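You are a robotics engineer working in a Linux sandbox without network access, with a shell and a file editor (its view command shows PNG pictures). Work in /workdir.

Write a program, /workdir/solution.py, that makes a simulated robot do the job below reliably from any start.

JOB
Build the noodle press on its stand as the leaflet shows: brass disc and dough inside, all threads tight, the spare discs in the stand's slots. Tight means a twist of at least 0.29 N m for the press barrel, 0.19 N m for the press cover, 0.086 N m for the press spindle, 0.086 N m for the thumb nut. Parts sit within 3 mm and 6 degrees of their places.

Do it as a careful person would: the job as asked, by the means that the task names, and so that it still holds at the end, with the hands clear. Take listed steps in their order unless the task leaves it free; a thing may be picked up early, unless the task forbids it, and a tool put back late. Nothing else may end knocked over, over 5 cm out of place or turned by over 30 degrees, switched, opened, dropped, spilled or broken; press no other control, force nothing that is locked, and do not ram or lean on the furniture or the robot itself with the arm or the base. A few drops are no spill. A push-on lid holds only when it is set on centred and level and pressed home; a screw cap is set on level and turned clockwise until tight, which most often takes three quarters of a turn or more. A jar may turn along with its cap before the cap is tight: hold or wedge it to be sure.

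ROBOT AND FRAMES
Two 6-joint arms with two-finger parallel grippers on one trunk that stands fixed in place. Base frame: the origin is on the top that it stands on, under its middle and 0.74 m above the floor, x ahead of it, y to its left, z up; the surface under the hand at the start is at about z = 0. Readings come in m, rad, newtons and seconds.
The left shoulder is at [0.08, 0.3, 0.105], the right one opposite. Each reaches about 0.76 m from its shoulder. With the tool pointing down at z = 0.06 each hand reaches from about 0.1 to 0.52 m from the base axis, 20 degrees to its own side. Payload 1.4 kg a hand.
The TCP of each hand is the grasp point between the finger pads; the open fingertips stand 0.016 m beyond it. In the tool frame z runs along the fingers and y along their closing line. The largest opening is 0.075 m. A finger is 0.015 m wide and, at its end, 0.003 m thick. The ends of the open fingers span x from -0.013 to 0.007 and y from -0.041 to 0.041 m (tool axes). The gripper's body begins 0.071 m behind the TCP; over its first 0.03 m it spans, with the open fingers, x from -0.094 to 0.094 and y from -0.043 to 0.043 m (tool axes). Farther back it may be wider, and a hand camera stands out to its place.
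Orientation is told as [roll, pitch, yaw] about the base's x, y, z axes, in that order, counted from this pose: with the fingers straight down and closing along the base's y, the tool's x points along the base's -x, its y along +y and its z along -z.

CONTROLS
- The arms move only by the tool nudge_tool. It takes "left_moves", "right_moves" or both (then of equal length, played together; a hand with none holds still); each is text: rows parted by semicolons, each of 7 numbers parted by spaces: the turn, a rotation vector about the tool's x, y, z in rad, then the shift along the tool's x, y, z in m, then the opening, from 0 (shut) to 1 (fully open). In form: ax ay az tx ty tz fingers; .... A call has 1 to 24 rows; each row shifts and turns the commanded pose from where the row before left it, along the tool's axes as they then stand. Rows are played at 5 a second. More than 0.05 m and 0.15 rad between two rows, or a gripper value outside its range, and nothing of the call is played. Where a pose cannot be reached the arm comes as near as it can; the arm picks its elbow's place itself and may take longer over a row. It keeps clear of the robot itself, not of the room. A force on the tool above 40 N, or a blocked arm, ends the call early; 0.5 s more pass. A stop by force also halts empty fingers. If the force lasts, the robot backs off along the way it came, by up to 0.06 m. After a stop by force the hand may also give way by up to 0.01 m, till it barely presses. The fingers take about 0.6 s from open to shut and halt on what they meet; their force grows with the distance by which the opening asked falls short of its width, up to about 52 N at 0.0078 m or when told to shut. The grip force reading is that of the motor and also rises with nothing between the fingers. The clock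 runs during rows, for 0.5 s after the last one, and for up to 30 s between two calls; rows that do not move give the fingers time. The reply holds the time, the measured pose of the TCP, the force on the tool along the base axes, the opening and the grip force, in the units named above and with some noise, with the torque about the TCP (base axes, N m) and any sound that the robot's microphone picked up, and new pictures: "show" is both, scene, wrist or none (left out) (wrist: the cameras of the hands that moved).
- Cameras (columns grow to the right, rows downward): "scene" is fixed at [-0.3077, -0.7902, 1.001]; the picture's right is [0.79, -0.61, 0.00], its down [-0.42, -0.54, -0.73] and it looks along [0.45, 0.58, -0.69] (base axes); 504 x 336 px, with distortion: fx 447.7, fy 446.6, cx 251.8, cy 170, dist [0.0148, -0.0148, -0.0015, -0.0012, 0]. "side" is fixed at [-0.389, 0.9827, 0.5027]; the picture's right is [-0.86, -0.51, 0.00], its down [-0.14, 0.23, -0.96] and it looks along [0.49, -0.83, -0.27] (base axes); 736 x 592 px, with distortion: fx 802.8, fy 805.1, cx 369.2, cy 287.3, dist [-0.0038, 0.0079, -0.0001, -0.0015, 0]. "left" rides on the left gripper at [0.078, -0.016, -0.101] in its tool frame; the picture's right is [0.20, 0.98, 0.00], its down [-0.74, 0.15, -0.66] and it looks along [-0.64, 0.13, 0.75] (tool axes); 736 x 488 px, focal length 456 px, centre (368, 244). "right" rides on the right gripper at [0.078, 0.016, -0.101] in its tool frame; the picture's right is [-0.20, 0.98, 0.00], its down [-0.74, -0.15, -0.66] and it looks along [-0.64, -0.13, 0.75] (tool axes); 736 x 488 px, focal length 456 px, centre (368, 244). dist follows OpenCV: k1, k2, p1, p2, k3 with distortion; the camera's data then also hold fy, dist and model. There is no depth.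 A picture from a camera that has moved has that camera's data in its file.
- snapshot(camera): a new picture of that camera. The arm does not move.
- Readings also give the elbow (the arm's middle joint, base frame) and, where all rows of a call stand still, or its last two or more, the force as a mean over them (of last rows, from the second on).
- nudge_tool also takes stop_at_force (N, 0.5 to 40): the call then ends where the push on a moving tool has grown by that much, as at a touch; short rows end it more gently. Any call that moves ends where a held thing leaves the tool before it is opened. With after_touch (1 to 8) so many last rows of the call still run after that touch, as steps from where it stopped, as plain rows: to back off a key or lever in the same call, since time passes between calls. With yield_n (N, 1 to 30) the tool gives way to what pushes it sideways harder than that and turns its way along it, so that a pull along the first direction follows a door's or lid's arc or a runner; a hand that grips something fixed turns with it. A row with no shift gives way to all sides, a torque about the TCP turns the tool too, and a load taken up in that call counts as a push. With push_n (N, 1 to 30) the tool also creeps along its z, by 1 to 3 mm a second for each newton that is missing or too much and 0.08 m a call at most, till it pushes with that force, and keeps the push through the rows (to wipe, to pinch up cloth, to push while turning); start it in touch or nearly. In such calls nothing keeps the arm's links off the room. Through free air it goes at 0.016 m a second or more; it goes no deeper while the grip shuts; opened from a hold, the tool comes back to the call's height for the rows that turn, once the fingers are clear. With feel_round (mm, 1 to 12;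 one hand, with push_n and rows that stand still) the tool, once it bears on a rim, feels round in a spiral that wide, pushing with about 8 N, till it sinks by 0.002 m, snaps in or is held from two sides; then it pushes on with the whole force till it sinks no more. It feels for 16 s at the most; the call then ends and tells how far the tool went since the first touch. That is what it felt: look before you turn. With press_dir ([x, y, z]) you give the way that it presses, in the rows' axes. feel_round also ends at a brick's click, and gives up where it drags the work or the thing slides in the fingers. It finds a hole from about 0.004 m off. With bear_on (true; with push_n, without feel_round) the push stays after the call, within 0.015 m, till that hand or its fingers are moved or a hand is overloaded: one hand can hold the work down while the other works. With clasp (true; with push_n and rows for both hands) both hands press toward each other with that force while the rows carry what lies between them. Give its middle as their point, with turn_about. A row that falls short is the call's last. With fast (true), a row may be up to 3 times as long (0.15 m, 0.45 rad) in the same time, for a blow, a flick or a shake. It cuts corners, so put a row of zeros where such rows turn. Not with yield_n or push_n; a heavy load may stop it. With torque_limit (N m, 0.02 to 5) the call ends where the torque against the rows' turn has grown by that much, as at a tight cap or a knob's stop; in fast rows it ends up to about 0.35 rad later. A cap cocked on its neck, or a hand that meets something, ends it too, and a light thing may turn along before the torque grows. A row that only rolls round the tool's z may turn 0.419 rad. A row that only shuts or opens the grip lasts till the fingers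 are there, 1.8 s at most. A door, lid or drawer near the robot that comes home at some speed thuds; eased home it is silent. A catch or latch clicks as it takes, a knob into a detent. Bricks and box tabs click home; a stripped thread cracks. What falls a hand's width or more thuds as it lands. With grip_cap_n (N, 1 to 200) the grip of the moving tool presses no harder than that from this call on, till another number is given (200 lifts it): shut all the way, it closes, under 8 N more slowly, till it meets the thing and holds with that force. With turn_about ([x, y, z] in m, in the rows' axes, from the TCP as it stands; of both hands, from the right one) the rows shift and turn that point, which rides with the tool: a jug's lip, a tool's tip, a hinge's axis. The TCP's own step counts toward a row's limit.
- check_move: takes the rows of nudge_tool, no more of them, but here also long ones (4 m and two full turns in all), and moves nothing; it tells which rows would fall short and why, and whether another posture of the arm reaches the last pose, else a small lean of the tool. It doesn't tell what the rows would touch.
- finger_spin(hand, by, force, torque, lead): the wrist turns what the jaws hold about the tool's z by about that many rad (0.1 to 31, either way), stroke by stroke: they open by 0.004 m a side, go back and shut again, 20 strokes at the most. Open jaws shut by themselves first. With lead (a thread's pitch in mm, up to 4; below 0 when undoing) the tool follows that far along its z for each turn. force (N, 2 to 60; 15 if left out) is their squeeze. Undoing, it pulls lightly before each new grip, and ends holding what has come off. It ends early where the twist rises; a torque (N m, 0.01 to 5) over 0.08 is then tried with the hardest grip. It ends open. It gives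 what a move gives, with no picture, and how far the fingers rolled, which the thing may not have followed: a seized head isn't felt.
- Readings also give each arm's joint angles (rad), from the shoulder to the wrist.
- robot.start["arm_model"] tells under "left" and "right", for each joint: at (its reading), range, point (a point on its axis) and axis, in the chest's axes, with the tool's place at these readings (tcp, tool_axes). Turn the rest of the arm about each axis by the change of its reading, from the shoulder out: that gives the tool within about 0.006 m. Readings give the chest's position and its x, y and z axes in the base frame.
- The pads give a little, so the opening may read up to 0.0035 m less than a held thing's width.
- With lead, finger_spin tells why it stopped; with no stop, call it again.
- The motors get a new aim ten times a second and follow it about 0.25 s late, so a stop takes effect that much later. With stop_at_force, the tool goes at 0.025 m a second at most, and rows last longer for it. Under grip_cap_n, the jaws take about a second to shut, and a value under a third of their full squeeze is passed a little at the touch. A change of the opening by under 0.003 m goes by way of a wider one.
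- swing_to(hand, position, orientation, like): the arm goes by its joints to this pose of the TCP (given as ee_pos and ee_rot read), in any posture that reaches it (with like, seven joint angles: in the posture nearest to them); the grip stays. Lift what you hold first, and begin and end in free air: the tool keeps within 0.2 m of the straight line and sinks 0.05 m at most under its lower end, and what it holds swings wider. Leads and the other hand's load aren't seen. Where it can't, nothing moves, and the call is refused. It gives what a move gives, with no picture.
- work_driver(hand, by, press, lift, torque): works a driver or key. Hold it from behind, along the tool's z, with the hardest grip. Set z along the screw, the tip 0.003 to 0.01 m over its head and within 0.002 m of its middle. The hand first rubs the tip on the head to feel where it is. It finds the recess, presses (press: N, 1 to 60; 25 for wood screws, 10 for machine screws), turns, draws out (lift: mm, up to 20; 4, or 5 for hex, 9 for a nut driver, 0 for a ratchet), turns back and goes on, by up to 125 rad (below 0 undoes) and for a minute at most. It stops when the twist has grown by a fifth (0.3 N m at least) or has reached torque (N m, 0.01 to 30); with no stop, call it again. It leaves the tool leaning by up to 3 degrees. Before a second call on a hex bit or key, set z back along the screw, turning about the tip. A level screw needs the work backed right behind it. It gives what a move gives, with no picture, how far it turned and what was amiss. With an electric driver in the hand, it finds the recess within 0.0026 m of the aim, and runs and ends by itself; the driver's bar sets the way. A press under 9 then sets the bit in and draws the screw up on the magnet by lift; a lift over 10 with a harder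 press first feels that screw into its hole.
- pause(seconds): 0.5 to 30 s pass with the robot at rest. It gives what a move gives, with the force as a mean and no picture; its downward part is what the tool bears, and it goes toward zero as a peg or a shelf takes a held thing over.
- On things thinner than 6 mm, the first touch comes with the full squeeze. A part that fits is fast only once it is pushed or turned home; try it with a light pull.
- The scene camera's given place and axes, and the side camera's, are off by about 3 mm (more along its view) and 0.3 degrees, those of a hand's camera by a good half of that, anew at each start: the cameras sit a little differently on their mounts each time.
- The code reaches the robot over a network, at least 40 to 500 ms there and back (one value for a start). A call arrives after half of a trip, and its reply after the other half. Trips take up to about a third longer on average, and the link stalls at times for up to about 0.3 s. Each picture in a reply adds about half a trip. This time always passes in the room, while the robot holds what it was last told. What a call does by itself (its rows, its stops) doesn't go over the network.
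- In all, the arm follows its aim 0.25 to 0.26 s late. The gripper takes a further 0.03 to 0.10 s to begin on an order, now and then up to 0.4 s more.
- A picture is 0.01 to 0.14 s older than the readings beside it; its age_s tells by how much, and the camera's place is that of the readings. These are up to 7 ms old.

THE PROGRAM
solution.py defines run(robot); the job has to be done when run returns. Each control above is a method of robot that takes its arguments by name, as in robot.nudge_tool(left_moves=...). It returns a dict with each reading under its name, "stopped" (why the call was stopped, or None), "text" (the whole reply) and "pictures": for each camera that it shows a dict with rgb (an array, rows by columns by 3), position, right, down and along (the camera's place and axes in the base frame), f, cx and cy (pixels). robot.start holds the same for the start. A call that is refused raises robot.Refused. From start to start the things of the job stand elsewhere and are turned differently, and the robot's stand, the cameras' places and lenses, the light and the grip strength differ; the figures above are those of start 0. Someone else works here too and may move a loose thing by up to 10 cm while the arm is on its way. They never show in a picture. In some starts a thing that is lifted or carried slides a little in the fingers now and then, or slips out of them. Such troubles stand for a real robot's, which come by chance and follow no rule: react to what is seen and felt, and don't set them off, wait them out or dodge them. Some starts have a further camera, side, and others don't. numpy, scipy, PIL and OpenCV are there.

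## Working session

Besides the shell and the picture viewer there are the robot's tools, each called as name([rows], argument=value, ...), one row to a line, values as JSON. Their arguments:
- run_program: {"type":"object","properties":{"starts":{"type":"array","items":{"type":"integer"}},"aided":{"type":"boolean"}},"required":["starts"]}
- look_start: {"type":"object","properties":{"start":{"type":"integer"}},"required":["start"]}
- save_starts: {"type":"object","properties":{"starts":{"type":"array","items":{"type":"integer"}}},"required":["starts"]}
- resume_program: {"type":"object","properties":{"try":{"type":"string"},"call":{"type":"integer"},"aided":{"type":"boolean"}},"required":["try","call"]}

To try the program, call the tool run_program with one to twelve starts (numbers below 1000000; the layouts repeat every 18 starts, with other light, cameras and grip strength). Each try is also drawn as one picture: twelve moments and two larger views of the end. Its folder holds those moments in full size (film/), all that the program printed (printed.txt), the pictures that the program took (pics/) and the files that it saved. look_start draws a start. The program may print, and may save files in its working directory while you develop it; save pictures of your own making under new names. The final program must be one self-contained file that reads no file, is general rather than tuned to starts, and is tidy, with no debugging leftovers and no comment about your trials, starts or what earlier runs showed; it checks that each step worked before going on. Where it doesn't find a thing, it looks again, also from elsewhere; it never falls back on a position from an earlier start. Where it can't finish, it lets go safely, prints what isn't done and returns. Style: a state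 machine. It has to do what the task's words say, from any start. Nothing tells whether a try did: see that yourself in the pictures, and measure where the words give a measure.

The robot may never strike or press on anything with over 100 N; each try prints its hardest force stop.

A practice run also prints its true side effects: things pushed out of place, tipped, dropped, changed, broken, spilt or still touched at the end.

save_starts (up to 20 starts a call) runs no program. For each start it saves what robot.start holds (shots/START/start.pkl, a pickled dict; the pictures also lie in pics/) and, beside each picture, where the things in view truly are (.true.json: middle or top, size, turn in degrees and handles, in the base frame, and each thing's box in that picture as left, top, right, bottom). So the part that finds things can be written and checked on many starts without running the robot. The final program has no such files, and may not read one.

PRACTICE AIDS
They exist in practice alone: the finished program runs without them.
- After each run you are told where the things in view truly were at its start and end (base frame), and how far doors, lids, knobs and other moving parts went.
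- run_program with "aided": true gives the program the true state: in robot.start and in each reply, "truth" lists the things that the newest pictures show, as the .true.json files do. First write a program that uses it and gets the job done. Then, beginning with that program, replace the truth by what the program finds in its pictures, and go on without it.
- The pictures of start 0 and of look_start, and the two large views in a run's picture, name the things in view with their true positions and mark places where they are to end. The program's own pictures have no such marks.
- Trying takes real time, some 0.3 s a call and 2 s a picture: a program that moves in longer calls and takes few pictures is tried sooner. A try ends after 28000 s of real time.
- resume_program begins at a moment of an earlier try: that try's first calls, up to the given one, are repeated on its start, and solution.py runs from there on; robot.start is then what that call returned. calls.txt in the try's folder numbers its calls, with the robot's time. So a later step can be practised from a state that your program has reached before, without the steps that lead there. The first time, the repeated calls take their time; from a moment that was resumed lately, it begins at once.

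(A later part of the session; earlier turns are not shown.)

```bash
cd /workdir && cat src/60_find.py src/65_eyes.py
```

```text
# ---------------------------------------------------------------------------------------------
# Finding the loose parts
# ---------------------------------------------------------------------------------------------

TILE = 0.08
FIXTURES = Shape(*BOARD.prisms[1:])


def grid(half, step):
    marks = np.arange(-half, half + step / 2, step)
    return np.array([[x, y, 0] for x in marks for y in marks])


def tipped(angles, ways):
    """Attitudes that lean by each of these angles toward so many sides."""
    sides = np.arange(ways) * 2 * np.pi / ways
    return [about([np.cos(side), np.sin(side), 0], angle * DEG) for angle in angles for side in sides]


ATTITUDES = {RING: list(about(Z, np.array([0, 20, 40]) * DEG)),
             BARREL: tipped([0], 1) + tipped([90], 20)[:10],
             DOUGH: tipped([0], 1) + tipped([90], 12)[:6],
             PISTON: tipped([0], 1) + tipped([35], 4),
             COVER: tipped([0], 1) + tipped([15], 4),
             SPINDLE: tipped([84], 24),
             HANDLE: list(about(Z, np.arange(0, 180, 10) * DEG)),
             NUT: tipped([0], 1),
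             **{name: tipped([0], 1) + tipped([30], 6) for name in (BRASS, *SPARES)}}


def all_attitudes(name):
    """The ways in which a part may lie, the upright one first. ATTITUDES has the common ones."""
    low = tipped([0, 180], 1) + tipped([18, 38], 6)
    if KINDS[name].shape is DISC:
        return low + tipped([55], 8)
    if name == SPINDLE:
        return low + tipped([72, 84, 96], 36)
    if name == HANDLE:
        leans = [*about(Y, np.array([0, 12, -12, 25, -25, 42, -42]) * DEG), about(X, np.pi / 2)]
        return [turn @ lean for lean in leans for turn in ATTITUDES[HANDLE]]
    turns = ATTITUDES[RING] if name == RING else [np.eye(4)]
    return [lean @ turn for lean in low + tipped([90], 12) + tipped([135], 8) for turn in turns]


def best_views(views, points, count):
    """The views that show the most of these points from near by."""
    worth = np.array([view.sees(points).mean() / norm(view.eye - points.mean(0)) for view in views])
    return [views[i] for i in np.argsort(-worth)[:count] if worth[i] > 0.5]


def best_spot(views, room, kind, attitude, spots, slack):
    """How well the pictures show a part in this attitude at the best of these spots, and where."""
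    places = room.resting(kind, attitude, spots)
    centre = places[len(places) // 2]
    rates = rate_moves(views, kind.shape, centre, places @ inv(centre), slack, 70, PARALLEL)
    return rates.max(), places[rates.argmax()]


def best_first(found):
    return [place for _, place in sorted(found, key=lambda pair: -pair[0])]


def bore_shows(view, place):
    """1 if the nut shows a dark bore in an even face, -1 if not, and 0 if that side is averted."""
    rings = apply(place, np.c_[np.r_[circle(3), circle(17)], np.zeros(80)])
    bore, face = view.lab[view.index(view.project(rings))][:, 0].reshape(2, -1)
    contrast = np.median(face - bore) - 2.5 * np.median(np.abs(face - np.median(face))) - 5
    return np.sign(contrast) * (unit(place[:3, 3] - view.eye) @ place[:3, 2] > 0.45)


def other_way_up(views, name, place, others=()):
    """By how much the pictures show a part better if it is turned over."""
    kind, gain, count = KINDS[name], 0, 40
    for view in views if name in (RING, PISTON, COVER, NUT) else []:
        for sign, guess in ((-2, place), (2, place @ kind.over)):
            fit = search([view], kind.shape, guess, spread(2.5, 1.5), apply(guess, kind.middle),
                         others, 3, 600)
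            fit.score += 0.25 * bore_shows(view, fit.place) if name == NUT else 0
            gain, count = gain + sign * fit.evidence, count + fit.count
    return gain / count


def barrel_top(place, room):
    """The barrel's ends look alike. Its top is taken to point the way it last did, or at first
    upward or outward, until the other end fails to take the ring's thread."""
    last, middle = room.lost.get(BARREL), apply(place, KINDS[BARREL].middle)
    top = 2 * Z + unit(middle - room.stand[:3, 3]) if last is None else last[:3, 2]
    return place if place[:3, 2] @ top > 0 else place @ KINDS[BARREL].over


def settle(views, room, name, spot):
    """The pose of a part near a spot, however it may lie there."""
    kind, spots = KINDS[name], spot * [1, 1, 0] + grid(12 * MM, 3 * MM)
    found = [best_spot(views, room, kind, attitude, spots, 3) for attitude in all_attitudes(name)]
    slots = [slot for slot in room.slots(name) if norm(slot[:3, 3] - spot) < 0.015]
    places = [Fit(views, kind.shape, place, spread(4, 6), (8, 5, 4), (), spot).place
              for place in [found[0][1], *best_first(found[1:])[:7], *slots]]
    place = max(places, key=lambda place: sum(
        Fit([view], kind.shape, place, spread(1.5, 0.5), (4, 3), (), spot).evidence for view in views))
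    if other_way_up(views, name, place) > 0.02 * place[2, 2]:
        place = search(views, kind.shape, place @ kind.over, spread(3, 3), spot, slack=3).place
    return barrel_top(place, room) if name == BARREL else place


def sighting(views, room, name, tiles, attitudes):
    """How well the pictures show a part within these square patches of ground, and its pose."""
    kind, spots, settled = KINDS[name], [], [(0.0, None)]
    found = [(rate_place(views, kind.shape, slot, 4) + 0.1, slot) for slot in room.slots(name)]
    for tile in tiles:
        patch = tile + grid(TILE / 2, 5 * MM)
        near = best_views(views, patch[::5] + 0.02 * Z, 5)
        found += [best_spot(near, room, kind, attitude, patch, 4) for attitude in attitudes if near]
    for place in best_first(found):
        spot = apply(place, kind.middle)
        if (len(spots) < 6 and all(norm(spot - other) > 0.02 for other in spots)
                and room.vacant(name, spot)):
            spots.append(spot)
            near = best_views(views, apply(place, kind.corners), 5)
            if near:
                place = settle(near, room, name, spot)
                shown = max(view.sees(view.contour(kind.shape, place)[0]).mean() for view in near)
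                settled.append((rate_place(near, kind.shape, place, 3) * min(shown / 0.6, 1), place))
                dbg("   candidate", settled[-1][0], apply(place, kind.middle) / MM, tilt(place) / DEG)
    rate, place = max(settled, key=lambda pair: pair[0])
    if rate and norm(lean_of(place)) < (8 if name in (RING, COVER, DOUGH, PISTON, NUT) else 4) * DEG:
        place = room.levelled(kind, place)
    return rate, place


def find_board(views):
    """The board's pose from the fixed cameras, and how well they show it."""
    shape, found = Group(Room(np.eye(4)).things()), []
    moves = pose(grid(0.1, 8 * MM))
    for spot in ([0.33, y, 0] for y in (-0.2, 0, 0.2)):
        for place in pose(spot) @ about(Z, np.arange(-24, 25, 3) * DEG):
            rates = rate_moves(views, shape, place, moves, 3)
            found.append((rates.max(), moves[rates.argmax()] @ place))
    place = best_first(found)[0]
    fits = [Fit([view], shape, place, spread([8, 8, 0.01], [0.01, 0.01, 2]), (8, 5, 3, 2))
            for view in views]
    twist = np.average([twist_between(place, fit.place) for fit in fits], 0,
                       [fit.score * fit.count + 1e-6 for fit in fits])
    return twisted(place, twist, place[:3, 3]), max(rate for rate, _ in found)


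def find_leaflet(views, board):
    """The leaflet's pose behind the board, and how well the pictures show it."""
    shifts = [[x * MM, y * MM, 0] for x in range(-30, 31, 3) for y in range(-160, 161, 4)]
    moves, found = board @ pose(shifts) @ inv(board), []
    for turn in about(Z, np.arange(-9, 10, 1.5) * DEG):
        place = board @ pose([0.157, 0, 0]) @ turn @ LEAFLET_LEAN
        rates = rate_moves(views, LEAFLET, place, moves, 4)
        found.append((rates.max(), moves[rates.argmax()] @ place))
    return best_first(found)[0], max(rate for rate, _ in found)


def holes_in_place(view, centre):
    """How many of the brass disc's 37 holes, on circles 5 mm apart, lie level round a centre."""
    light = view.lab[..., 0]
    around = cv2.morphologyEx(light, cv2.MORPH_CLOSE, np.ones((7, 7), np.uint8))
    dark = (light == cv2.erode(light, np.ones((5, 5), np.uint8))) & (light < 0.85 * around)
    rays = view.rays(np.argwhere(dark)[:, ::-1])
    holes = view.eye - centre + rays * (centre - view.eye)[2] / rays[:, 2:]
    holes = holes[norm(holes, axis=1) < 18 * MM]
    radii = norm(holes - grid(1.6 * MM, 0.2 * MM)[:, None], axis=2)
    dbg("holes", (np.abs(wrap(radii, 5 * MM)) < 0.4 * MM).sum(1).max())
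    return (np.abs(wrap(radii, 5 * MM)) < 0.4 * MM).sum(1).max()


# Reach, bearing, height, pitch and yaw of the poses from which each hand sees all of its side.
SURVEY = [(0.22, -35, 0.165, 0, 0), (0.2, -60, 0.165, 0, 0), (0.33, -45, 0.17, 25, 0),
          (0.33, -65, 0.15, 5, 60), (0.36, -70, 0.16, 10, 0), (0.22, -30, 0.165, 0, -50),
          (0.16, -15, 0.16, 0, 0), (0.22, 20, 0.165, 0, -50), (0.22, 45, 0.165, 0, -100),
          (0.35, -10, 0.17, 15, -60), (0.3, 0, 0.155, 0, 0), (0.22, -5, 0.165, 0, 50)]
GROUND = [tile for tile in grid(0.56, TILE) + [0.04, 0.04, 0]
          if tile[0] > 0 and abs(tile[1]) < 0.55
          and min(norm((tile - shoulder(hand))[:2]) for hand in SIDE) < 0.53]
SURELY, LIKELY, PERHAPS = 0.36, 0.25, 0.2  # how well the pictures show a part that is sought


class Eyes:
    """What both hands' cameras tell about the room, the hands themselves and their loads."""

    def __init__(self, room, arms):
        self.room, self.arms, self.thorough = room, arms, False

    def loads(self):
        return [(KINDS[arm.load].pinched, arm.tool @ arm.held) for arm in self.arms if arm.load]

    def besides(self, things):
        """All else, which may hide these things."""
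        return self.loads() + [other for other in self.room.things()
                               if not any(other[1] is place for _, place in things)]

    def aligned(self, view, things, doubt, pivot):
        """The view with its camera placed by these things, and the doubt that remains."""
        fit = trace([view], Group(things), np.eye(4), doubt, pivot, self.besides(things))
        dbg("  aligned", fit.score, fit.count, twist_between(np.eye(4), fit.place, pivot) / U)
        view = copy(view)
        view.camera = inv(fit.place) @ view.camera
        return view, inv(fit.information + inv(doubt))

    def from_parent(self, view, step):
        entry = step.entry(self.room)
        view, doubt = self.aligned(view, self.room.press([step.name]), spread(2, 0.25), entry)
        return self.aligned(view, [step.bearer(self.room)], doubt + spread([1, 1, 0.3], 0.05), entry)

    def look(self, arm):
        """Takes a picture, and learns from the board and the press where the hand truly is."""
        view, things = arm.look(), [(BOARD, self.room.board)] + self.room.press()
        doubt, pivot = arm.calibration.doubt(arm.angles, arm.lean), arm.tool[:3, 3]
        others, landmarks, view.blockers = self.besides(things), Group(things), [arm.other.body()]
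        if np.sqrt(np.trace(doubt[3:, 3:])) > 0.7 * DEG:
            fit = search([view], landmarks, np.eye(4), 0.6 * doubt, pivot, others, 6, 6000)
        else:
            fit = trace([view], landmarks, np.eye(4), 2 * doubt, pivot, others)
        dbg("cal", arm.hand, fit.score, fit.count, twist_between(arm.tool, inv(fit.place) @ arm.tool) / U)
        if fit.score > 0.36 and fit.count > 60:
            arm.calibration.learn(arm.angles, arm.lean, inv(fit.place) @ arm.tool, fit.information)
        view.camera = arm.tool @ arm.mount
        return view

    def survey(self):
        """Pictures of all the ground in reach."""
        views = []
        for arm in self.arms:
            arm.other.park()
            arm.opening, taken = 0, []
            for where in SURVEY:
                if arm.travel_to_best([arm.polar(*where)], [0]):
                    taken.append((self.look(arm), arm.angles, arm.lean))
            for view, angles, lean in taken:
                view.camera = arm.calibration.tool(angles, lean) @ arm.mount
                views.append(view)
        leaflet, rate = find_leaflet(views, self.room.board)
        dbg("leaflet", rate, (inv(self.room.board) @ leaflet)[:3, 3])
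        if rate > 0.15:
            self.room.leaflets = [leaflet]
        return views

    def look_around(self, spot, distances=(0.27, 0.3, 0.33), floor=0.11):
        """Pictures of a spot from three sides."""
        arm = min(self.arms, key=lambda arm: norm(spot - shoulder(arm.hand)))
        arm.other.park()
        arm.opening = 0
        return [self.look(arm) for yaws in ((-80, -60, -40), (-15, 0, 15), (40, 60, 80))
                if arm.view_from(spot, distances, (-8, 0, 8, 16, 25), yaws, slant=27, floor=floor)]

    def find(self, name, views, tiles):
        """Seeks a part in these pictures: at first only on bare ground and in its common attitudes.
        Tells how well they show it, and its pose."""
        known, attitudes = self.room.things([name])[2:], all_attitudes(name)
        if not self.thorough:
            known += [(FIXTURES, self.room.board), (STAND, self.room.stand)]
            attitudes = ATTITUDES[name]
        found = sighting([view.without(known) for view in views], self.room, name, tiles, attitudes)
        dbg("find", name, found[0], found[1] is not None and (apply(found[1], KINDS[name].middle) / MM, tilt(found[1]) / DEG))
        tell(name)
        return found

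    def seek(self, name, views, tiles, least=0.0):
        """The same, with a closer look if the pictures leave a doubt."""
        rate, place = self.find(name, views, tiles)
        if least < rate < SURELY:
            spot = apply(place, KINDS[name].middle)
            return self.find(name, self.look_around(spot) + views, tiles)
        return rate, place

    def seek_lost(self):
        """Looks for each lost part where it last was, and then everywhere."""
        room, found = self.room, dict.fromkeys(self.room.lost, (0, None))
        for name, last in list(room.lost.items()):
            if last is not None:
                spot = apply(last, KINDS[name].middle) * [1, 1, 0]
                views = self.look_around(spot + room.ground(spot[None]) * Z)
                found[name] = self.seek(name, views, spot + grid(1.5 * TILE, TILE), PERHAPS)
                if found[name][0] > SURELY:
                    room.put(name, found[name][1])
        views = self.survey() if room.lost else []
        for name in list(room.lost):
            rate, place = max(found[name], self.seek(name, views, GROUND), key=lambda pair: pair[0])
            if rate > LIKELY:
                room.put(name, place)
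        self.thorough = True

    def refit(self, name, view, shift_mm, turn_deg):
        """Measures a part anew from near by; it counts as lost if it isn't there."""
        room, place, middle = self.room, self.room.places[name], self.room.middle(name)
        firm = 0.2 if norm(lean_of(place)) < 2 * DEG else 1
        doubt = spread(shift_mm * np.array([1, 1, firm]), turn_deg * np.array([firm, firm, 1]))
        fit = search([view], KINDS[name].shape, place, doubt, middle, room.things([name]))
        dbg("refit", name, fit.score, fit.count, twist_between(place, fit.place, middle) / U)
        show("refit", [view], [(KINDS[name].shape, fit.place)])
        if fit.count > 30 and fit.score < 0.3:
            room.lose(name)
            raise Setback("the %s isn't where it was" % name)
        if other_way_up([view], name, fit.place, room.things([name])) > 0.035:
            room.put(name, room.lowered(KINDS[name], fit.place @ KINDS[name].over))
            raise Setback("the %s lies the other way up" % name)
        room.put(name, fit.place)

    def see_load(self, arm, view):
        """Sees whether a part has slid between the fingers, and tells how well it shows."""
        shape, guess, pad = KINDS[arm.load].pinched, arm.tool @ arm.held, apply(arm.tool, PAD)
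        still = Fit([view], shape, guess, spread(0.7, 0.25), (5, 3, 2), self.room.things(), pad)
        slid = search([view], shape, guess, spread([2, 0.2, 2], [0.2, 3, 0.2], arm.tool), pad,
                      self.room.things())
        fit = slid if slid.merit > still.merit + 0.08 else still
        dbg("in hand", fit.score, fit.count, twist_between(arm.held, inv(arm.tool) @ fit.place, PAD) / U, "gain", slid.merit - still.merit, "width", arm.width / MM)
        show("held", [view], [(shape, fit.place)])
        arm.held = inv(arm.tool) @ fit.place
        return fit.score

    def track_stand(self, views):
        """Sees whether the stand has slid on the board."""
        room, centre, board = self.room, self.room.stand[:3, 3], [(BOARD, self.room.board)]
        slide, others = spread([3, 3, 0.5], [0.15, 0.15, 1.5]), self.besides(board)
        views = [self.aligned(view, room.press(), slide, centre)[0] for view in views]
        still = Fit(views, Group(board), np.eye(4), spread(0.3, 0.15), (4, 2), others, centre)
        slid = search(views, Group(board), np.eye(4), slide, centre, others)
        move = twist_between(slid.place, np.eye(4), centre) * [1, 1, 0, 0, 0, 1]
        dbg("stand", still.merit, slid.merit, slid.count, move / U, "was", (inv(room.board) @ room.stand)[:2, 3] / MM)
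        tell("press stand")
        if slid.merit > max(still.merit + 0.1, 0.3):
            room.move_stand(twisted(np.eye(4), move, centre))

    def sight(self, step, shape, guess, doubt, views):
        """Where these pictures show a part on or over the press, each measured from the part's
        parent, and how well they show it."""
        room, mouth = self.room, step.entry(self.room)
        fits, twists, weights, trusts = [], [], [], []
        for view in views:
            view, camera = self.from_parent(view, step)
            fit = search([view], shape, guess, doubt + camera, mouth, room.things([step.name]))
            twist, depth = twist_between(guess, fit.place, mouth), np.r_[mouth - view.eye, 0, 0, 0]
            fits.append(fit)
            twists.append(twist)
            weights.append(inv(camera + inv(fit.information + inv(3 * doubt)) + spread(0.3, 0.7)
                               + np.outer(depth, depth) * 0.02 ** 2))
            trusts.append(np.clip(fit.score - 0.27 - twist @ inv(doubt + camera) @ twist / 300,
                                  0.001, 0.15))
            dbg("  sight", fit.score, fit.count, twist / U, trusts[-1])
            show("sight", [view], [(shape, fit.place), step.bearer(room)])
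        weights = [weight * trust / max(trusts) for weight, trust in zip(weights, trusts)]
        twist = np.linalg.solve(inv(4 * doubt) + sum(weights), sum(map(np.dot, weights, twists)))
        dbg("sighted", twist / U)
        return (twisted(guess, twist, mouth),
                np.average([fit.merit for fit in fits], 0, [fit.count + 1 for fit in fits]))

    def locate(self, step, guess, views):
        """The same for a part that has been let go. A thread keeps it on its parent's axis."""
        if not step.thread:
            return self.sight(step, step.kind.shape, guess, spread([1.2, 1.2, 2], 0.8), views)
        views = [self.from_parent(view, step)[0] for view in views]
        fits = [Fit(views, step.kind.shape, guess, spread([0.3, 0.3, 3], 0.03), (4, 2),
                    self.room.things([step.name]), start=shifted(guess, rise * MM * Z))
                for rise in range(-6, 7, 2)]
        fit = max(fits, key=lambda fit: fit.merit)
        return fit.place, fit.merit

    def seated(self, step, views, seat):
        """Whether a part sits in its place."""
        if step.name in INNER:
            return self.inside(step, [self.from_parent(view, step)[0] for view in views], seat)
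        place, merit = self.locate(step, seat, views)
        miss = twist_between(seat, place, apply(seat, step.kind.middle))
        dbg("seated", merit, miss / U)
        return merit > 0.24 and norm(miss[:3]) < 3.5 * MM and norm(miss[3:]) < 6 * DEG

    def inside(self, step, views, seat):
        """Whether the brass disc shows its holes, the dough hides them, or the piston lies on the
        dough, with nothing sticking out of the barrel."""
        room, shape, others = self.room, step.kind.shape, self.room.things([step.name])
        brass = seat if step.name == BRASS else room.places[BRASS]
        holes = holes_in_place(views[0], apply(brass, 2 * MM * Z))
        if step.name == BRASS:
            return holes >= 27
        rises = np.linspace(10 * MM - 2 * step.kind.middle[2], 0, 5) + step.mouth - step.seat
        sunk, *proud = (Fit(views, shape, place, spread(1.5, 1.5), (6, 4, 2), others).merit
                        for place in shifted(seat, np.outer([0, *rises], Z)))
        barrel = Fit(views, *step.bearer(room), spread(0.5, 0.3), (3, 2),
                     room.things([step.name, BARREL]))
        dbg("proud", np.array(proud), "sunk", sunk, "barrel", barrel.merit)
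        shown = holes < 20 if step.name == DOUGH else sunk > 0.2
        return shown and max(proud) < 0.42 and barrel.merit > 0.25

    def square_views(self, arm, top):
        return [self.look(arm) for yaws in ((-45, -35, -25), (-10, 0, 10), (25, 35, 45))
                if arm.view_from(top, (0.12, 0.14, 0.17, 0.2), (20, 27, 35, 45), yaws, slant=21)]

    def see_square(self, arm):
        """Measures which way the spindle's square points."""
        place = self.room.places[SPINDLE]
        top = apply(place, SQUARE.high * Z)
        rest = [(Shape(*(prism for prism in KINDS[SPINDLE].shape.prisms if prism is not SQUARE)),
                 place)]
        views = [self.aligned(view, rest, spread(2, 0.2), top)[0]
                 for view in self.square_views(arm, top)]
        keep("square", views, place)
        fits = [Fit(views, Shape(SQUARE), turned, spread(0.1, [0.01, 0.01, 1.5]), (2,), rest, top)
                for turned in place @ about(Z, np.arange(0, 90, 3) * DEG)]
        fit = max(fits, key=lambda fit: fit.merit)
        dbg("square", wrap(heading(fit.place[:3, 0]), np.pi / 2) / DEG, fit.merit, (100 * np.array([f.merit for f in fits])).astype(int))
        show("square", views, [(Shape(SQUARE), fit.place)] + rest, 0.02)
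        tell(SPINDLE)
        if fit.merit < 0.15:
            raise Setback("the spindle's square isn't in sight")
        self.room.put(SPINDLE, pose(place[:3, 3]) @ about(Z, heading(fit.place[:3, 0])))
```

```bash
cd /workdir && cat src/68_plan.py src/70_job.py src/90_run.py
```

```text
# ---------------------------------------------------------------------------------------------
# The leaflet's steps, and the choice of grips for them
# ---------------------------------------------------------------------------------------------

class Thread(NamedTuple):
    """A thread's lead and the squeeze in N that runs it in. It is tightened in steps of notch
    degrees, bearing down with press newtons, until the torque reads so many N m."""
    lead: float
    squeeze: float
    notch: float
    press: float
    torque: float


class Step:
    """A part goes onto its parent, or onto the stand.

    Heights in mm over the parent's foot: where the part ends, where it starts to go in, and where
    the fingers let it go.
    """

    def __init__(self, name, parent, seat, mouth, let_go=None, thread=None):
        self.name, self.parent, self.thread, self.kind = name, parent, thread, KINDS[name]
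        self.seat, self.mouth = seat * MM, mouth * MM
        self.let_go = self.seat if let_go is None else let_go * MM
        self.depth = self.mouth - self.let_go
        self.tolerance = 0.28 * self.depth + MM

    def base(self, room):
        """The part's pose at height zero."""
        if self.name in SPARES:
            return shifted(room.stand @ SLOTS[self.name], -self.seat * Z)
        return room.places[self.parent] if self.parent else room.stand

    def bearer(self, room):
        return room.thing(self.parent) if self.parent else (STAND, room.stand)

    def entry(self, room):
        return self.base(room)[:3, 3] + self.mouth * Z

    def targets(self, room, height):
        """The part's poses at this height. The handle mustn't bar the way to the slots."""
        base = shifted(self.base(room), height * Z)
        if self.name != HANDLE:
            return base[None]
        places = base @ about(Z, np.array([0, np.pi / 2]))
        bearings = heading((inv(room.stand) @ places)[:, :3, 0])
        return places[np.abs(wrap(bearings - 66 * DEG, np.pi)) > 28 * DEG]


STEPS = [
    Step(RING, None, 0, 6.4),
    Step(BRASS, RING, 3.5, 17.5, let_go=19.5),
    Step(BARREL, RING, 5.3, 16, let_go=10.3, thread=Thread(2 * MM, 14, 2, 8, 0.58)),
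    Step(DOUGH, BARREL, 0, 85, let_go=57),
    Step(PISTON, BARREL, 56, 85, let_go=66),
    Step(COVER, BARREL, 73, 85, let_go=78, thread=Thread(2 * MM, 12, 2, 6, 0.53)),
    Step(SPINDLE, COVER, 4.5, 25.7, let_go=22, thread=Thread(4 * MM, 18, 1.5, 5, 0.35)),
    Step(HANDLE, SPINDLE, 83, 103),
    Step(NUT, SPINDLE, 93, 103, let_go=98, thread=Thread(1 * MM, 18, 1.5, 5, 0.35)),
    *[Step(name, None, 23, 34) for name in SPARES]]

RELAY_COST = 2.5  # what it is worth to save setting a part down and taking it anew


def stand_off(tools):
    return shifted(tools @ pose(-0.035 * Z), 0.015 * Z)


class Planner:
    """Finds the cheapest way to bring a step's part to its place: by one grip or, with the part
    set down in between, by several. Costs are arrays by arm, grip and the part's symmetry."""

    def __init__(self, room, arms, step):
        self.room, self.arms, self.step, self.kind = room, arms, step, step.kind
        self.grip_costs = np.array([grip.cost for grip in self.kind.grips])
        self.onward = self.table(self.giving).min(-1)
        self.relays, self.relay_costs = [], []

    def table(self, cost):
        return np.array([[cost(arm, tools, grip)
                          for tools, grip in zip(self.kind.tools, self.kind.grips)]
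                         for arm in self.arms])

    def dislike(self, arm, tools, opening):
        return arm.dislike(tools, opening, [self.step.name], [arm.other.solve(arm.other.parked)])

    def giving(self, arm, tools, grip):
        step, opening = self.step, grip.width + 6 * MM
        low, high = (step.targets(self.room, height)[:, None] @ tools
                     for height in (step.let_go + 2 * MM, step.mouth + 0.02))
        sight_line = unit((step.entry(self.room) - shoulder(arm.other.hand)) * [1, 1, 0])
        return (self.dislike(arm, low, opening) + 0.5 * self.dislike(arm, high, opening)
                + 5 * np.maximum(low[..., :3, 2] @ sight_line - 0.3, 0)).reshape(-1)

    def taking(self, place, arm, tools, grip):
        return (self.dislike(arm, place @ tools, grip.opening)
                + 0.5 * self.dislike(arm, stand_off(place @ tools), grip.opening))

    def free_spots(self, rounds):
        """Clear and level places to set a part down: near each arm, farther out, and between."""
        spots = np.array([tile + shift for tile in GROUND for shift in grid(0.03, 0.02)])
        heights = self.room.ground(spots[:, None] + grid(0.035, 0.035))
        spots = spots + heights[:, 4:5] * Z
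        clearance = np.min([shape.distance(apply(inv(place), spots + 0.045 * Z))
                            for shape, place in self.room.obstacles([self.step.name])[1:-1]
                            + [(FIXTURES, self.room.board)]], 0)
        worth = (np.minimum(clearance, 0.08) - 10 * np.ptp(heights, 1)
                 - np.maximum(np.abs(spots[:, 1]) - 0.42, 0) - np.maximum(0.13 - spots[:, 0], 0))
        left, right = (norm((spots - shoulder(hand))[:, :2], axis=1) for hand in SIDE)
        between, chosen = np.maximum(np.maximum(left, right) - 0.37, 0), []
        for astray in [left - 0.27, right - 0.27, left - 0.37, right - 0.37] + [between] * rounds:
            chosen.append(spots[(worth - 0.5 * np.abs(astray)).argmax()] * [1, 1, 0])
            worth -= 2 * np.maximum(0.05 - norm((spots - chosen[-1])[:, :2], axis=1), 0)
        return np.array(chosen)

    def rests(self, overturned):
        """The poses in which the part can be set down."""
        room, name, kind = self.room, self.step.name, self.kind
        if kind.shape is DISC:
            return room.board @ np.array([LAID_OUT[name]] + (PEDESTALS if name in SPARES else []))
        lying = 90 + np.arctan2(1.25 * MM, kind.middle[2]) / DEG
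        attitudes = tipped([0], 1) + (tipped([lying], 8) if overturned else [])
        if len(kind.symmetries) < 24:
            attitudes += list(about(Z, np.arange(20, 180, 20) * DEG))
        if name == SPINDLE:
            attitudes = ATTITUDES[SPINDLE][::3]
        spots = self.free_spots(1 if overturned else 6)
        places = np.vstack([room.resting(kind, attitude, spots) for attitude in attitudes])
        return places[np.ptp(room.ground(apply(places, 1.2 * kind.corners)), 1) == 0]

    def plan_relays(self, overturned):
        if len(self.relays):
            return
        self.relays = self.rests(overturned)
        taking = self.table(partial(self.taking, self.relays[:, None])).min(-1)
        for _ in range(2):
            rest = (self.grip_costs + self.onward)[..., None]
            self.relay_costs = RELAY_COST + (taking + rest).min((0, 1))
            self.onward = np.minimum(self.onward, (taking + self.relay_costs).min(-1))

    def overturned(self, place):
        return (place @ self.kind.symmetries)[:, 2, 2].max() < 0.5

    def grasp(self):
        """The arm, the grip and the tool's pose in the part's frame to take the part with."""
        place = self.room.places[self.step.name]
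        taking = self.table(partial(self.taking, place)) + self.grip_costs[:, None]
        for _ in range(40):
            direct = (taking + self.onward[..., None]).min()
            if not direct < taking.min() + self.onward.min() + RELAY_COST:
                self.plan_relays(self.overturned(place))
            total = taking + np.minimum(self.onward, 99)[..., None]
            if total.min() == np.inf:
                break
            best = np.unravel_index(total.argmin(), total.shape)
            arm, grip, tool = self.arms[best[0]], self.kind.grips[best[1]], self.kind.tools[best[1:]]
            inward = shifted(place @ tool, 6 * MM * unit((shoulder(arm.hand) - place[:3, 3]) * [1, 1, 0]))
            corners = arm.calibration.angles(np.array([stand_off(inward), inward]))
            dbg("grasp", arm.hand, "grip", best[1], "pitch", tilt(place @ tool @ about(X, np.pi)) / DEG, "total", total.min(), "take", taking[best], "min", taking.min(), self.onward.min(), "relays", len(self.relays))
            arm.other.park()
            if not arm.guarded(arm.paced([arm.aim, arm.solve(arm.parked), *corners])):
                return arm, grip, tool
            taking[best] = np.inf
        self.room.lose(self.step.name)
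        raise Setback("no hand can take the %s" % self.step.name)

    def relay(self, arm, grip):
        """The cost and the pose of the best place to set the held part down."""
        self.plan_relays(self.overturned(arm.tool @ arm.held))
        tools = self.kind.symmetries @ inv(arm.held)
        costs = (self.taking(shifted(self.relays[:, None], 3 * MM * Z), arm, tools, grip)
                 + np.minimum(self.relay_costs, 99)[:, None])
        relay, turn = np.unravel_index(costs.argmin(), costs.shape)
        return costs.min(), self.relays[relay] @ self.kind.symmetries[turn]

    def delivery(self, arm, grip):
        """Whether the held part can go straight to its place, and its pose there or at a relay."""
        tools = self.kind.symmetries @ inv(arm.held)
        targets = self.step.targets(self.room, self.step.let_go)[:, None] @ self.kind.symmetries
        costs = self.giving(arm, tools, grip)
        if not costs.min() < self.onward.min() + RELAY_COST:
            cost, relay = self.relay(arm, grip)
            dbg("delivery", costs.min(), "relayed", cost)
            if cost < costs.min():
                return False, relay
        if costs.min() == np.inf:
            raise Setback("no place to bring the %s to" % self.step.name)
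        if self.step.thread:
            turned = [self.giving(arm, about(Z, -angle * DEG) @ tools, grip) for angle in (30, 60, 90)]
            costs = costs + np.minimum(turned, 4).sum(0)
        return True, targets.reshape(-1, 4, 4)[costs.argmin()]

    def stroke(self):
        """The arm, the tool's pose in the part's frame and the angle of a stroke that turns it."""
        step, choices = self.step, []
        ends = pose([self.room.places[step.name][:3, 3] + 8 * MM * Z,
                     step.base(self.room)[:3, 3] + step.seat * Z])
        for arm in self.arms:
            for grip in self.kind.grips:
                tools = about(Z, np.arange(0, -360, -10) * DEG) @ grip.tool
                worst = costs = self.dislike(arm, ends[:, None] @ tools, grip.opening).max(0)
                for tens in range(1, 17):
                    worst = np.maximum(worst, np.roll(costs, -tens))
                    choices.append((grip.cost + worst.min() + 20 / tens, arm, tools[worst.argmin()],
                                    tens * 10 * DEG))
        cost, *choice = min(choices, key=lambda choice: choice[0])
        dbg("stroke", cost, choice[0].hand, "pitch", np.arccos(-choice[1][2, 2]) / DEG, choice[2] / DEG)
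        if cost == np.inf:
            raise Setback("no hand can turn the %s" % step.name)
        return choice
# ---------------------------------------------------------------------------------------------
# The state machine. Each state is a method that returns the next one.
# ---------------------------------------------------------------------------------------------

MOST_SETBACKS, MOST_STATES = 8, 70  # for one step of the leaflet
MOST_RUBS = 10
AHEAD = [(-30, -15, 0, 15, 30)]
BOTH_SIDES = [(-50, -40, -30, -20), (20, 30, 40, 50)]


class Job:
    def __init__(self, robot):
        self.robot = robot
        self.arms = [Worker(robot, hand) for hand in SIDE]
        self.arms[0].other, self.arms[1].other = self.arms[::-1]
        self.room = self.eyes = self.step = self.planner = None
        self.arm = self.grip = self.target = self.stance = self.sweep = None
        self.placed = False  # whether the step's part has been let go at its place
        self.setbacks = self.states = self.turns = self.stalls = 0

    def run(self, state):
        while state:
            self.states += 1
            if self.setbacks > MOST_SETBACKS or self.states > MOST_STATES:
                state = self.finish
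            mark(self, state)
            try:
                state = state()
            except (Setback, self.robot.Refused) as setback:
                print("Setback in %s: %s" % (state.__name__, setback))
                dbg("SETBACK", setback)
                self.setbacks += 1
                state = self.recover

    def wake(self):
        """Raises the hands, and finds their cameras' mounts and the board."""
        start = self.robot.start["pictures"]
        for arm in self.arms:
            arm.lift(0.015)
            arm.move(arm.polar(0.25, 5 * self.setbacks, 0.2, 25), step_mm=20)
            arm.regain_command()
            arm.find_mount([start[arm.hand], arm.picture()])
        fixed = [name for name in start if name not in SIDE]
        board, rate = find_board([View(self.robot.snapshot(camera=name)["pictures"][name])
                                  for name in fixed])
        dbg("board", board[:2, 3], rate)
        if rate < 0.1:
            raise Setback("the board isn't in sight")
        self.room = self.arms[0].room = self.arms[1].room = Room(board)
        self.eyes = Eyes(self.room, self.arms)
        return self.choose_step

    def choose_step(self):
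        self.step = next((step for step in STEPS if step.name not in self.room.mounted), None)
        self.setbacks, self.states, self.placed = 0, 0, False
        return self.find if self.step else self.finish

    def find(self):
        if self.step.name == HANDLE:
            self.eyes.see_square(self.arm)
        if self.step.name in self.room.lost:
            self.eyes.seek_lost()
        if self.step.name in self.room.lost:
            raise Setback("the %s isn't in sight" % self.step.name)
        return self.pick

    def pick(self):
        room, name, kind = self.room, self.step.name, self.step.kind
        self.planner, self.placed = Planner(room, self.arms, self.step), False
        self.arm, self.grip, tool = self.planner.grasp()
        arm = self.arm
        arm.opening, arm.grip_cap = self.grip.opening, kind.squeeze
        arm.travel(stand_off(room.places[name] @ tool))
        self.eyes.refit(name, self.eyes.look(arm), 2.5, 1.5)
        arm.move(shifted(room.places[name] @ tool, 10 * MM * Z))
        self.eyes.refit(name, self.eyes.look(arm), 1.5, 1)
        arm.creep(room.places[name] @ tool)
        arm.shut(kind.squeeze)
        dbg("width", arm.width / MM, arm.reply[arm.hand + "_grasp_force"])
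        if not self.grip.fits(arm.width):
            room.lose(name)
            raise Setback("the fingers missed the %s" % name)
        helds = inv(arm.tool) @ room.places.pop(name) @ kind.symmetries
        arm.load = name
        arm.held = self.grip.centred(helds[np.trace(helds @ self.grip.tool, 0, 1, 2).argmax()])
        arm.lift(0.045 if name == SPINDLE else 0.03)
        if self.eyes.see_load(arm, self.eyes.look(arm)) < 0.25 and name in SPARES:
            self.lose_load()
            raise Setback("the %s isn't between the fingers" % name)
        return self.carry

    def carry(self):
        direct, self.target = self.planner.delivery(self.arm, self.grip)
        if not direct:
            return self.regrip
        self.arm.travel(shifted(self.target, (self.step.depth + 0.02) * Z) @ inv(self.arm.held))
        return self.aim

    def regrip(self):
        """Puts the part on the ground, to be taken anew."""
        self.set_down(self.target)
        self.eyes.refit(self.step.name, self.eyes.look(self.arm), 2.5, 2)
        return self.pick

    def aim(self):
        """Holds the part over its place, and sees from three sides how far it is off."""
        arm, step, room = self.arm, self.step, self.room
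        self.eyes.see_load(arm, self.eyes.look(arm))
        goal = self.target @ inv(arm.held)
        arm.move(shifted(goal, (step.depth + 8 * MM) * Z), step_mm=4)
        turns = np.outer([0, -0.8, -1.6] if step.thread else [0], Z)
        views = self.watch(turn_about(step.entry(room), turns) @ goal, BOTH_SIDES)
        on_stand = inv(room.stand) @ self.target
        self.eyes.track_stand(views)
        views.append(self.eyes.look(arm))
        self.eyes.see_load(arm, views[-1])
        guess = arm.tool @ arm.held
        keep("aim", views, guess)
        seen, _ = self.eyes.sight(step, step.kind.pinched, guess, spread(1.6, self.grip.play), views)
        self.target = guess @ inv(seen) @ room.stand @ on_stand
        return self.insert

    def insert(self):
        """Lowers the part into its place. Where it lands on the rim, it is rubbed in lightly."""
        arm, step = self.arm, self.step
        goal = self.target @ inv(arm.held)
        for tolerance in np.arange(0.7, 1.5, 0.1) * MM:
            arm.move(shifted(goal, (step.depth + 11 * MM) * Z), step_mm=5)
            arm.creep(shifted(goal, max(step.depth + MM, 0) * Z))
            tell(step.name, step.parent)
            if step.depth > 0 or norm((arm.tool @ arm.held - self.target)[:2, 3]) < tolerance:
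                break
        rubs = 0
        while step.depth > 0 and arm.lower(goal) > step.tolerance:
            if rubs == MOST_RUBS:
                raise Setback("the %s doesn't go in" % step.name)
            goal, rubs = arm.rub(goal, self.target[:3, 3], rubs), rubs + 1
            tell(step.name, step.parent)
        tell(step.name, step.parent)
        self.target = goal @ arm.held
        if step.thread:
            return self.start_thread
        self.let_go()
        return self.check

    def start_thread(self):
        """Gives the part its first turn before the fingers let it go."""
        arm, centre = self.arm, self.target[:3, 3]
        turns = np.arange(1, 10) * 10 * DEG
        clear = arm.dislike(turn_about(centre, np.outer(-turns, Z)) @ arm.tool) < 6
        angle = 10 * DEG * np.cumprod(clear).sum()
        arm.send(arm.commands(arm.arc(arm.aimed, centre, angle)), torque_limit=0.2)
        dbg("first turn", angle / DEG, (arm.tool @ arm.held - self.target)[:3, 3] / MM, arm.torque)
        tell(self.step.name)
        self.let_go()
        self.turns = 0
        return self.take_stance

    def take_stance(self):
        """Brings the hand that can turn the part best to the start of its stroke."""
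        self.gauge()
        arm, self.stance, self.sweep = self.planner.stroke()
        if arm is not self.arm:
            self.arm.park()
        self.arm, self.stalls, start = arm, 0, self.stroke_pose(0)
        above = arm.calibration.tool(arm.raised(arm.solve(start), 0.035, 0.05))
        turns = np.outer(np.linspace(0, -self.sweep, 6), Z)
        self.watch([above, *turn_about(self.step.entry(self.room), turns) @ start], AHEAD)
        arm.opening = self.grip.opening
        arm.travel(above)
        self.eyes.look(arm)
        return self.screw

    def screw(self):
        """Runs the thread in by a few strokes."""
        arm, step, thread = self.arm, self.step, self.step.thread
        centre = step.entry(self.room)
        arm.move(self.stroke_pose(0))
        self.eyes.look(arm)
        for last in (False, False, True):
            self.grip_part(thread.squeeze)
            snug = arm.send(arm.commands(arm.arc(self.stroke_pose(0), centre, self.sweep, 1.5 * MM)),
                            torque_limit=min(0.1, thread.torque / 4))
            turned = -twist_between(self.stroke_pose(0), arm.aimed)[5]
            self.turns += turned / (2 * np.pi)
            self.stalls = self.stalls + 1 if snug else 0
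            dbg("stroke", self.turns, snug, turned / DEG, "T", arm.torque, "w", arm.width / MM)
            tell(step.name, "press stand")
            arm.release(self.grip.opening)
            self.room.put(step.name, shifted(self.room.places[step.name],
                                             -thread.lead * turned / (2 * np.pi) * Z))
            height = self.gauge() if snug or last else None
            back = arm.arc(self.stroke_pose(turned), centre, -turned, step=0.28)
            arm.send(arm.commands(back), fast=True)
            if snug:
                break
        if self.stalls >= 3 or self.overdue or (snug and height < step.seat + 2 * MM):
            return self.tighten
        return self.screw

    def tighten(self):
        """Twists the part by small steps with a firm grip, bearing down to hold the stand."""
        arm, thread, centre = self.arm, self.step.thread, self.step.entry(self.room)
        start = 0.3 * self.sweep
        arm.follow(arm.arc(self.stroke_pose(0), centre, start))
        self.grip_part(45)
        for count in range(1, 21):
            turned = start + count * thread.notch * DEG
            arm.send(arm.commands([arm.solve(self.stroke_pose(turned))], press=thread.press))
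            dbg("twist", count * thread.notch, arm.torque, arm.reply[arm.hand + "_wrist_force"], -twist_between(self.stroke_pose(start), arm.tool)[5] / DEG)
            tell(self.step.name, "press stand", RING, SPINDLE, COVER)
            tight = arm.torque > thread.torque
            if tight:
                break
        arm.release(self.grip.opening)
        if not tight and not self.overdue:
            arm.follow(arm.arc(self.stroke_pose(turned), centre, -turned))
            return self.screw
        arm.lift(0.035)
        return self.check if tight else self.start_over

    def start_over(self):
        """A part turns on without getting tight, so it is set on anew; the barrel the other way up."""
        self.placed = False
        if self.step.name == BARREL:
            self.room.put(BARREL, self.room.places[BARREL] @ self.step.kind.over)
        raise Setback("the %s doesn't take its thread" % self.step.name)

    def check(self):
        """Looks whether the part sits in its place."""
        room, step, arm = self.room, self.step, self.arm
        if step.name in (DOUGH, PISTON):
            arm.opening = FULL_OPENING
            arm.view_from(step.entry(room), (0.17, 0.19, 0.22), range(35, 75, 5), (-15, 0, 15), 40)
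        views = [self.eyes.look(arm), self.eyes.look(arm.other)]
        seat = self.seat(step.seat)
        keep("check", views, seat)
        if not self.eyes.seated(step, views, seat):
            raise Setback("the %s doesn't sit in its place" % step.name)
        room.put(step.name, seat)
        room.mounted.append(step.name)
        return self.choose_step

    def tamp(self):
        """Rubs a part that has caught on the rim down with the shut fingertips."""
        arm, step = self.arm, self.step
        tool = pose(step.entry(self.room), (self.target @ inv(arm.held))[:3, :3]) @ pose(-0.015 * Z)
        arm.shut(10)
        arm.travel(shifted(tool, (2 * step.kind.middle[2] + 0.01) * Z))
        arm.lower(shifted(tool, -0.011 * Z))
        arm.lift(0.045)
        arm.release(FULL_OPENING)
        return self.check

    def take_back(self):
        """Sees what has become of a part that didn't come to sit in its place."""
        room, step = self.room, self.step
        views = [self.eyes.look(arm) for arm in self.arms]
        place, merit = max((self.eyes.locate(step, shifted(self.target, rise * MM * Z), views)
                            for rise in (0, 7, 14, 21)), key=lambda found: found[1])
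        if merit > 0.27 and step.name not in INNER:
            room.put(step.name, place)
        else:
            room.lose(step.name)
        return self.find

    def recover(self):
        """Gets the hands clear after a setback and takes up the step again."""
        arm = self.arm
        if not arm:
            return self.find if self.room else self.wake
        if arm.load and arm.emptied:
            self.lose_load()
        if not arm.load:
            arm.release(max(arm.opening, arm.width + 12 * MM))
        if arm.gaps(arm.aim, loaded=True).min() < 10 * MM:
            arm.lift(0.04)
        if not self.placed:
            with suppress(Setback):
                arm.other.park()
            return self.carry if arm.load else self.find
        if self.step.thread:
            return self.take_stance
        return self.tamp if self.step.name in INNER and self.setbacks % 3 else self.take_back

    def finish(self):
        if self.arm and self.arm.load:
            with suppress(Setback, self.robot.Refused):
                self.arm.lift(0.04)
                self.set_down(self.planner.relay(self.arm, self.grip)[1])
        for arm in self.arms if self.room else []:
            with suppress(Setback, self.robot.Refused):
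                if not arm.load:
                    arm.release(max(arm.opening, arm.width + 12 * MM))
                arm.park()
        missing = [step.name for step in STEPS if not self.room or step.name not in self.room.mounted]
        print("Not done: " + ", ".join(missing) if missing else "The press is built.")

    # What the states share

    @property
    def overdue(self):
        return self.turns > (self.step.let_go - self.step.seat) / self.step.thread.lead + 1.5

    def watch(self, tools, sides):
        """Pictures of the step's place from the other hand, which keeps clear of these poses."""
        arm, point = self.arm, self.step.entry(self.room)
        arm.other.opening = FULL_OPENING
        postures = [arm.aim, *arm.calibration.angles(np.array(tools))]
        views = [self.eyes.look(arm.other) for yaws in sides
                 if arm.other.view_from(point, (0.25, 0.28, 0.32, 0.37), (15, 25, 35, 45), yaws,
                                        beside=postures)]
        if not views:
            arm.other.park()
        return views

    def set_down(self, place):
        arm = self.arm
        arm.travel(stand_off(place @ inv(arm.held)))
        self.eyes.see_load(arm, self.eyes.look(arm))
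        goal = place @ inv(arm.held)
        arm.move(shifted(goal, 12 * MM * Z))
        arm.creep(shifted(goal, 6 * MM * Z))
        arm.lower(goal)
        if arm.load in LOOSE:
            place = self.room.levelled(self.step.kind, place)
        self.room.put(arm.load, place)
        arm.release(self.grip.opening)
        arm.move(shifted(goal, 12 * MM * Z), stand_off(goal))

    def seat(self, height):
        """The part's pose at this height, turned the way it was brought."""
        seats = self.step.targets(self.room, height)
        return seats[np.abs(seats[:, :3, 0] @ self.target[:3, 0]).argmax()]

    def let_go(self):
        self.room.put(self.step.name, self.seat(self.step.let_go))
        self.placed = True
        self.arm.release(self.arm.width + 10 * MM)
        self.arm.lift(0.035)

    def lose_load(self):
        """Takes note that the fingers are empty. The part may have gone into its place."""
        step, arm = self.step, self.arm
        place, arm.load = arm.tool @ arm.held, None
        self.placed = norm(place[:3, 3] - step.entry(self.room)) < 0.035
        self.room.put(step.name, self.seat(step.let_go) if self.placed else place)
        if not self.placed:
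            self.room.lose(step.name)

    def grip_part(self, squeeze):
        self.arm.shut(squeeze)
        if not self.grip.fits(self.arm.width):
            raise Setback("the fingers missed the %s" % self.step.name)

    def stroke_pose(self, turned):
        return pose(self.room.places[self.step.name][:3, 3]) @ about(Z, -turned) @ self.stance

    def gauge(self):
        """Measures how high a threaded part stands on its parent."""
        room, step = self.room, self.step
        views = [self.eyes.look(self.arm), self.eyes.look(self.arm.other)]
        base = step.base(room)
        keep("gauge", views, base)
        place, merit = self.eyes.locate(step, room.places[step.name], views)
        if merit < 0.12:
            self.placed = False
            room.lose(step.name)
            raise Setback("the %s isn't on its thread" % step.name)
        height = (place - base)[2, 3]
        dbg("gauge", height / MM, merit)
        room.put(step.name, shifted(base, max(height, step.seat) * Z))
        return height


def run(robot):
    job = Job(robot)
    job.run(job.wake)
```

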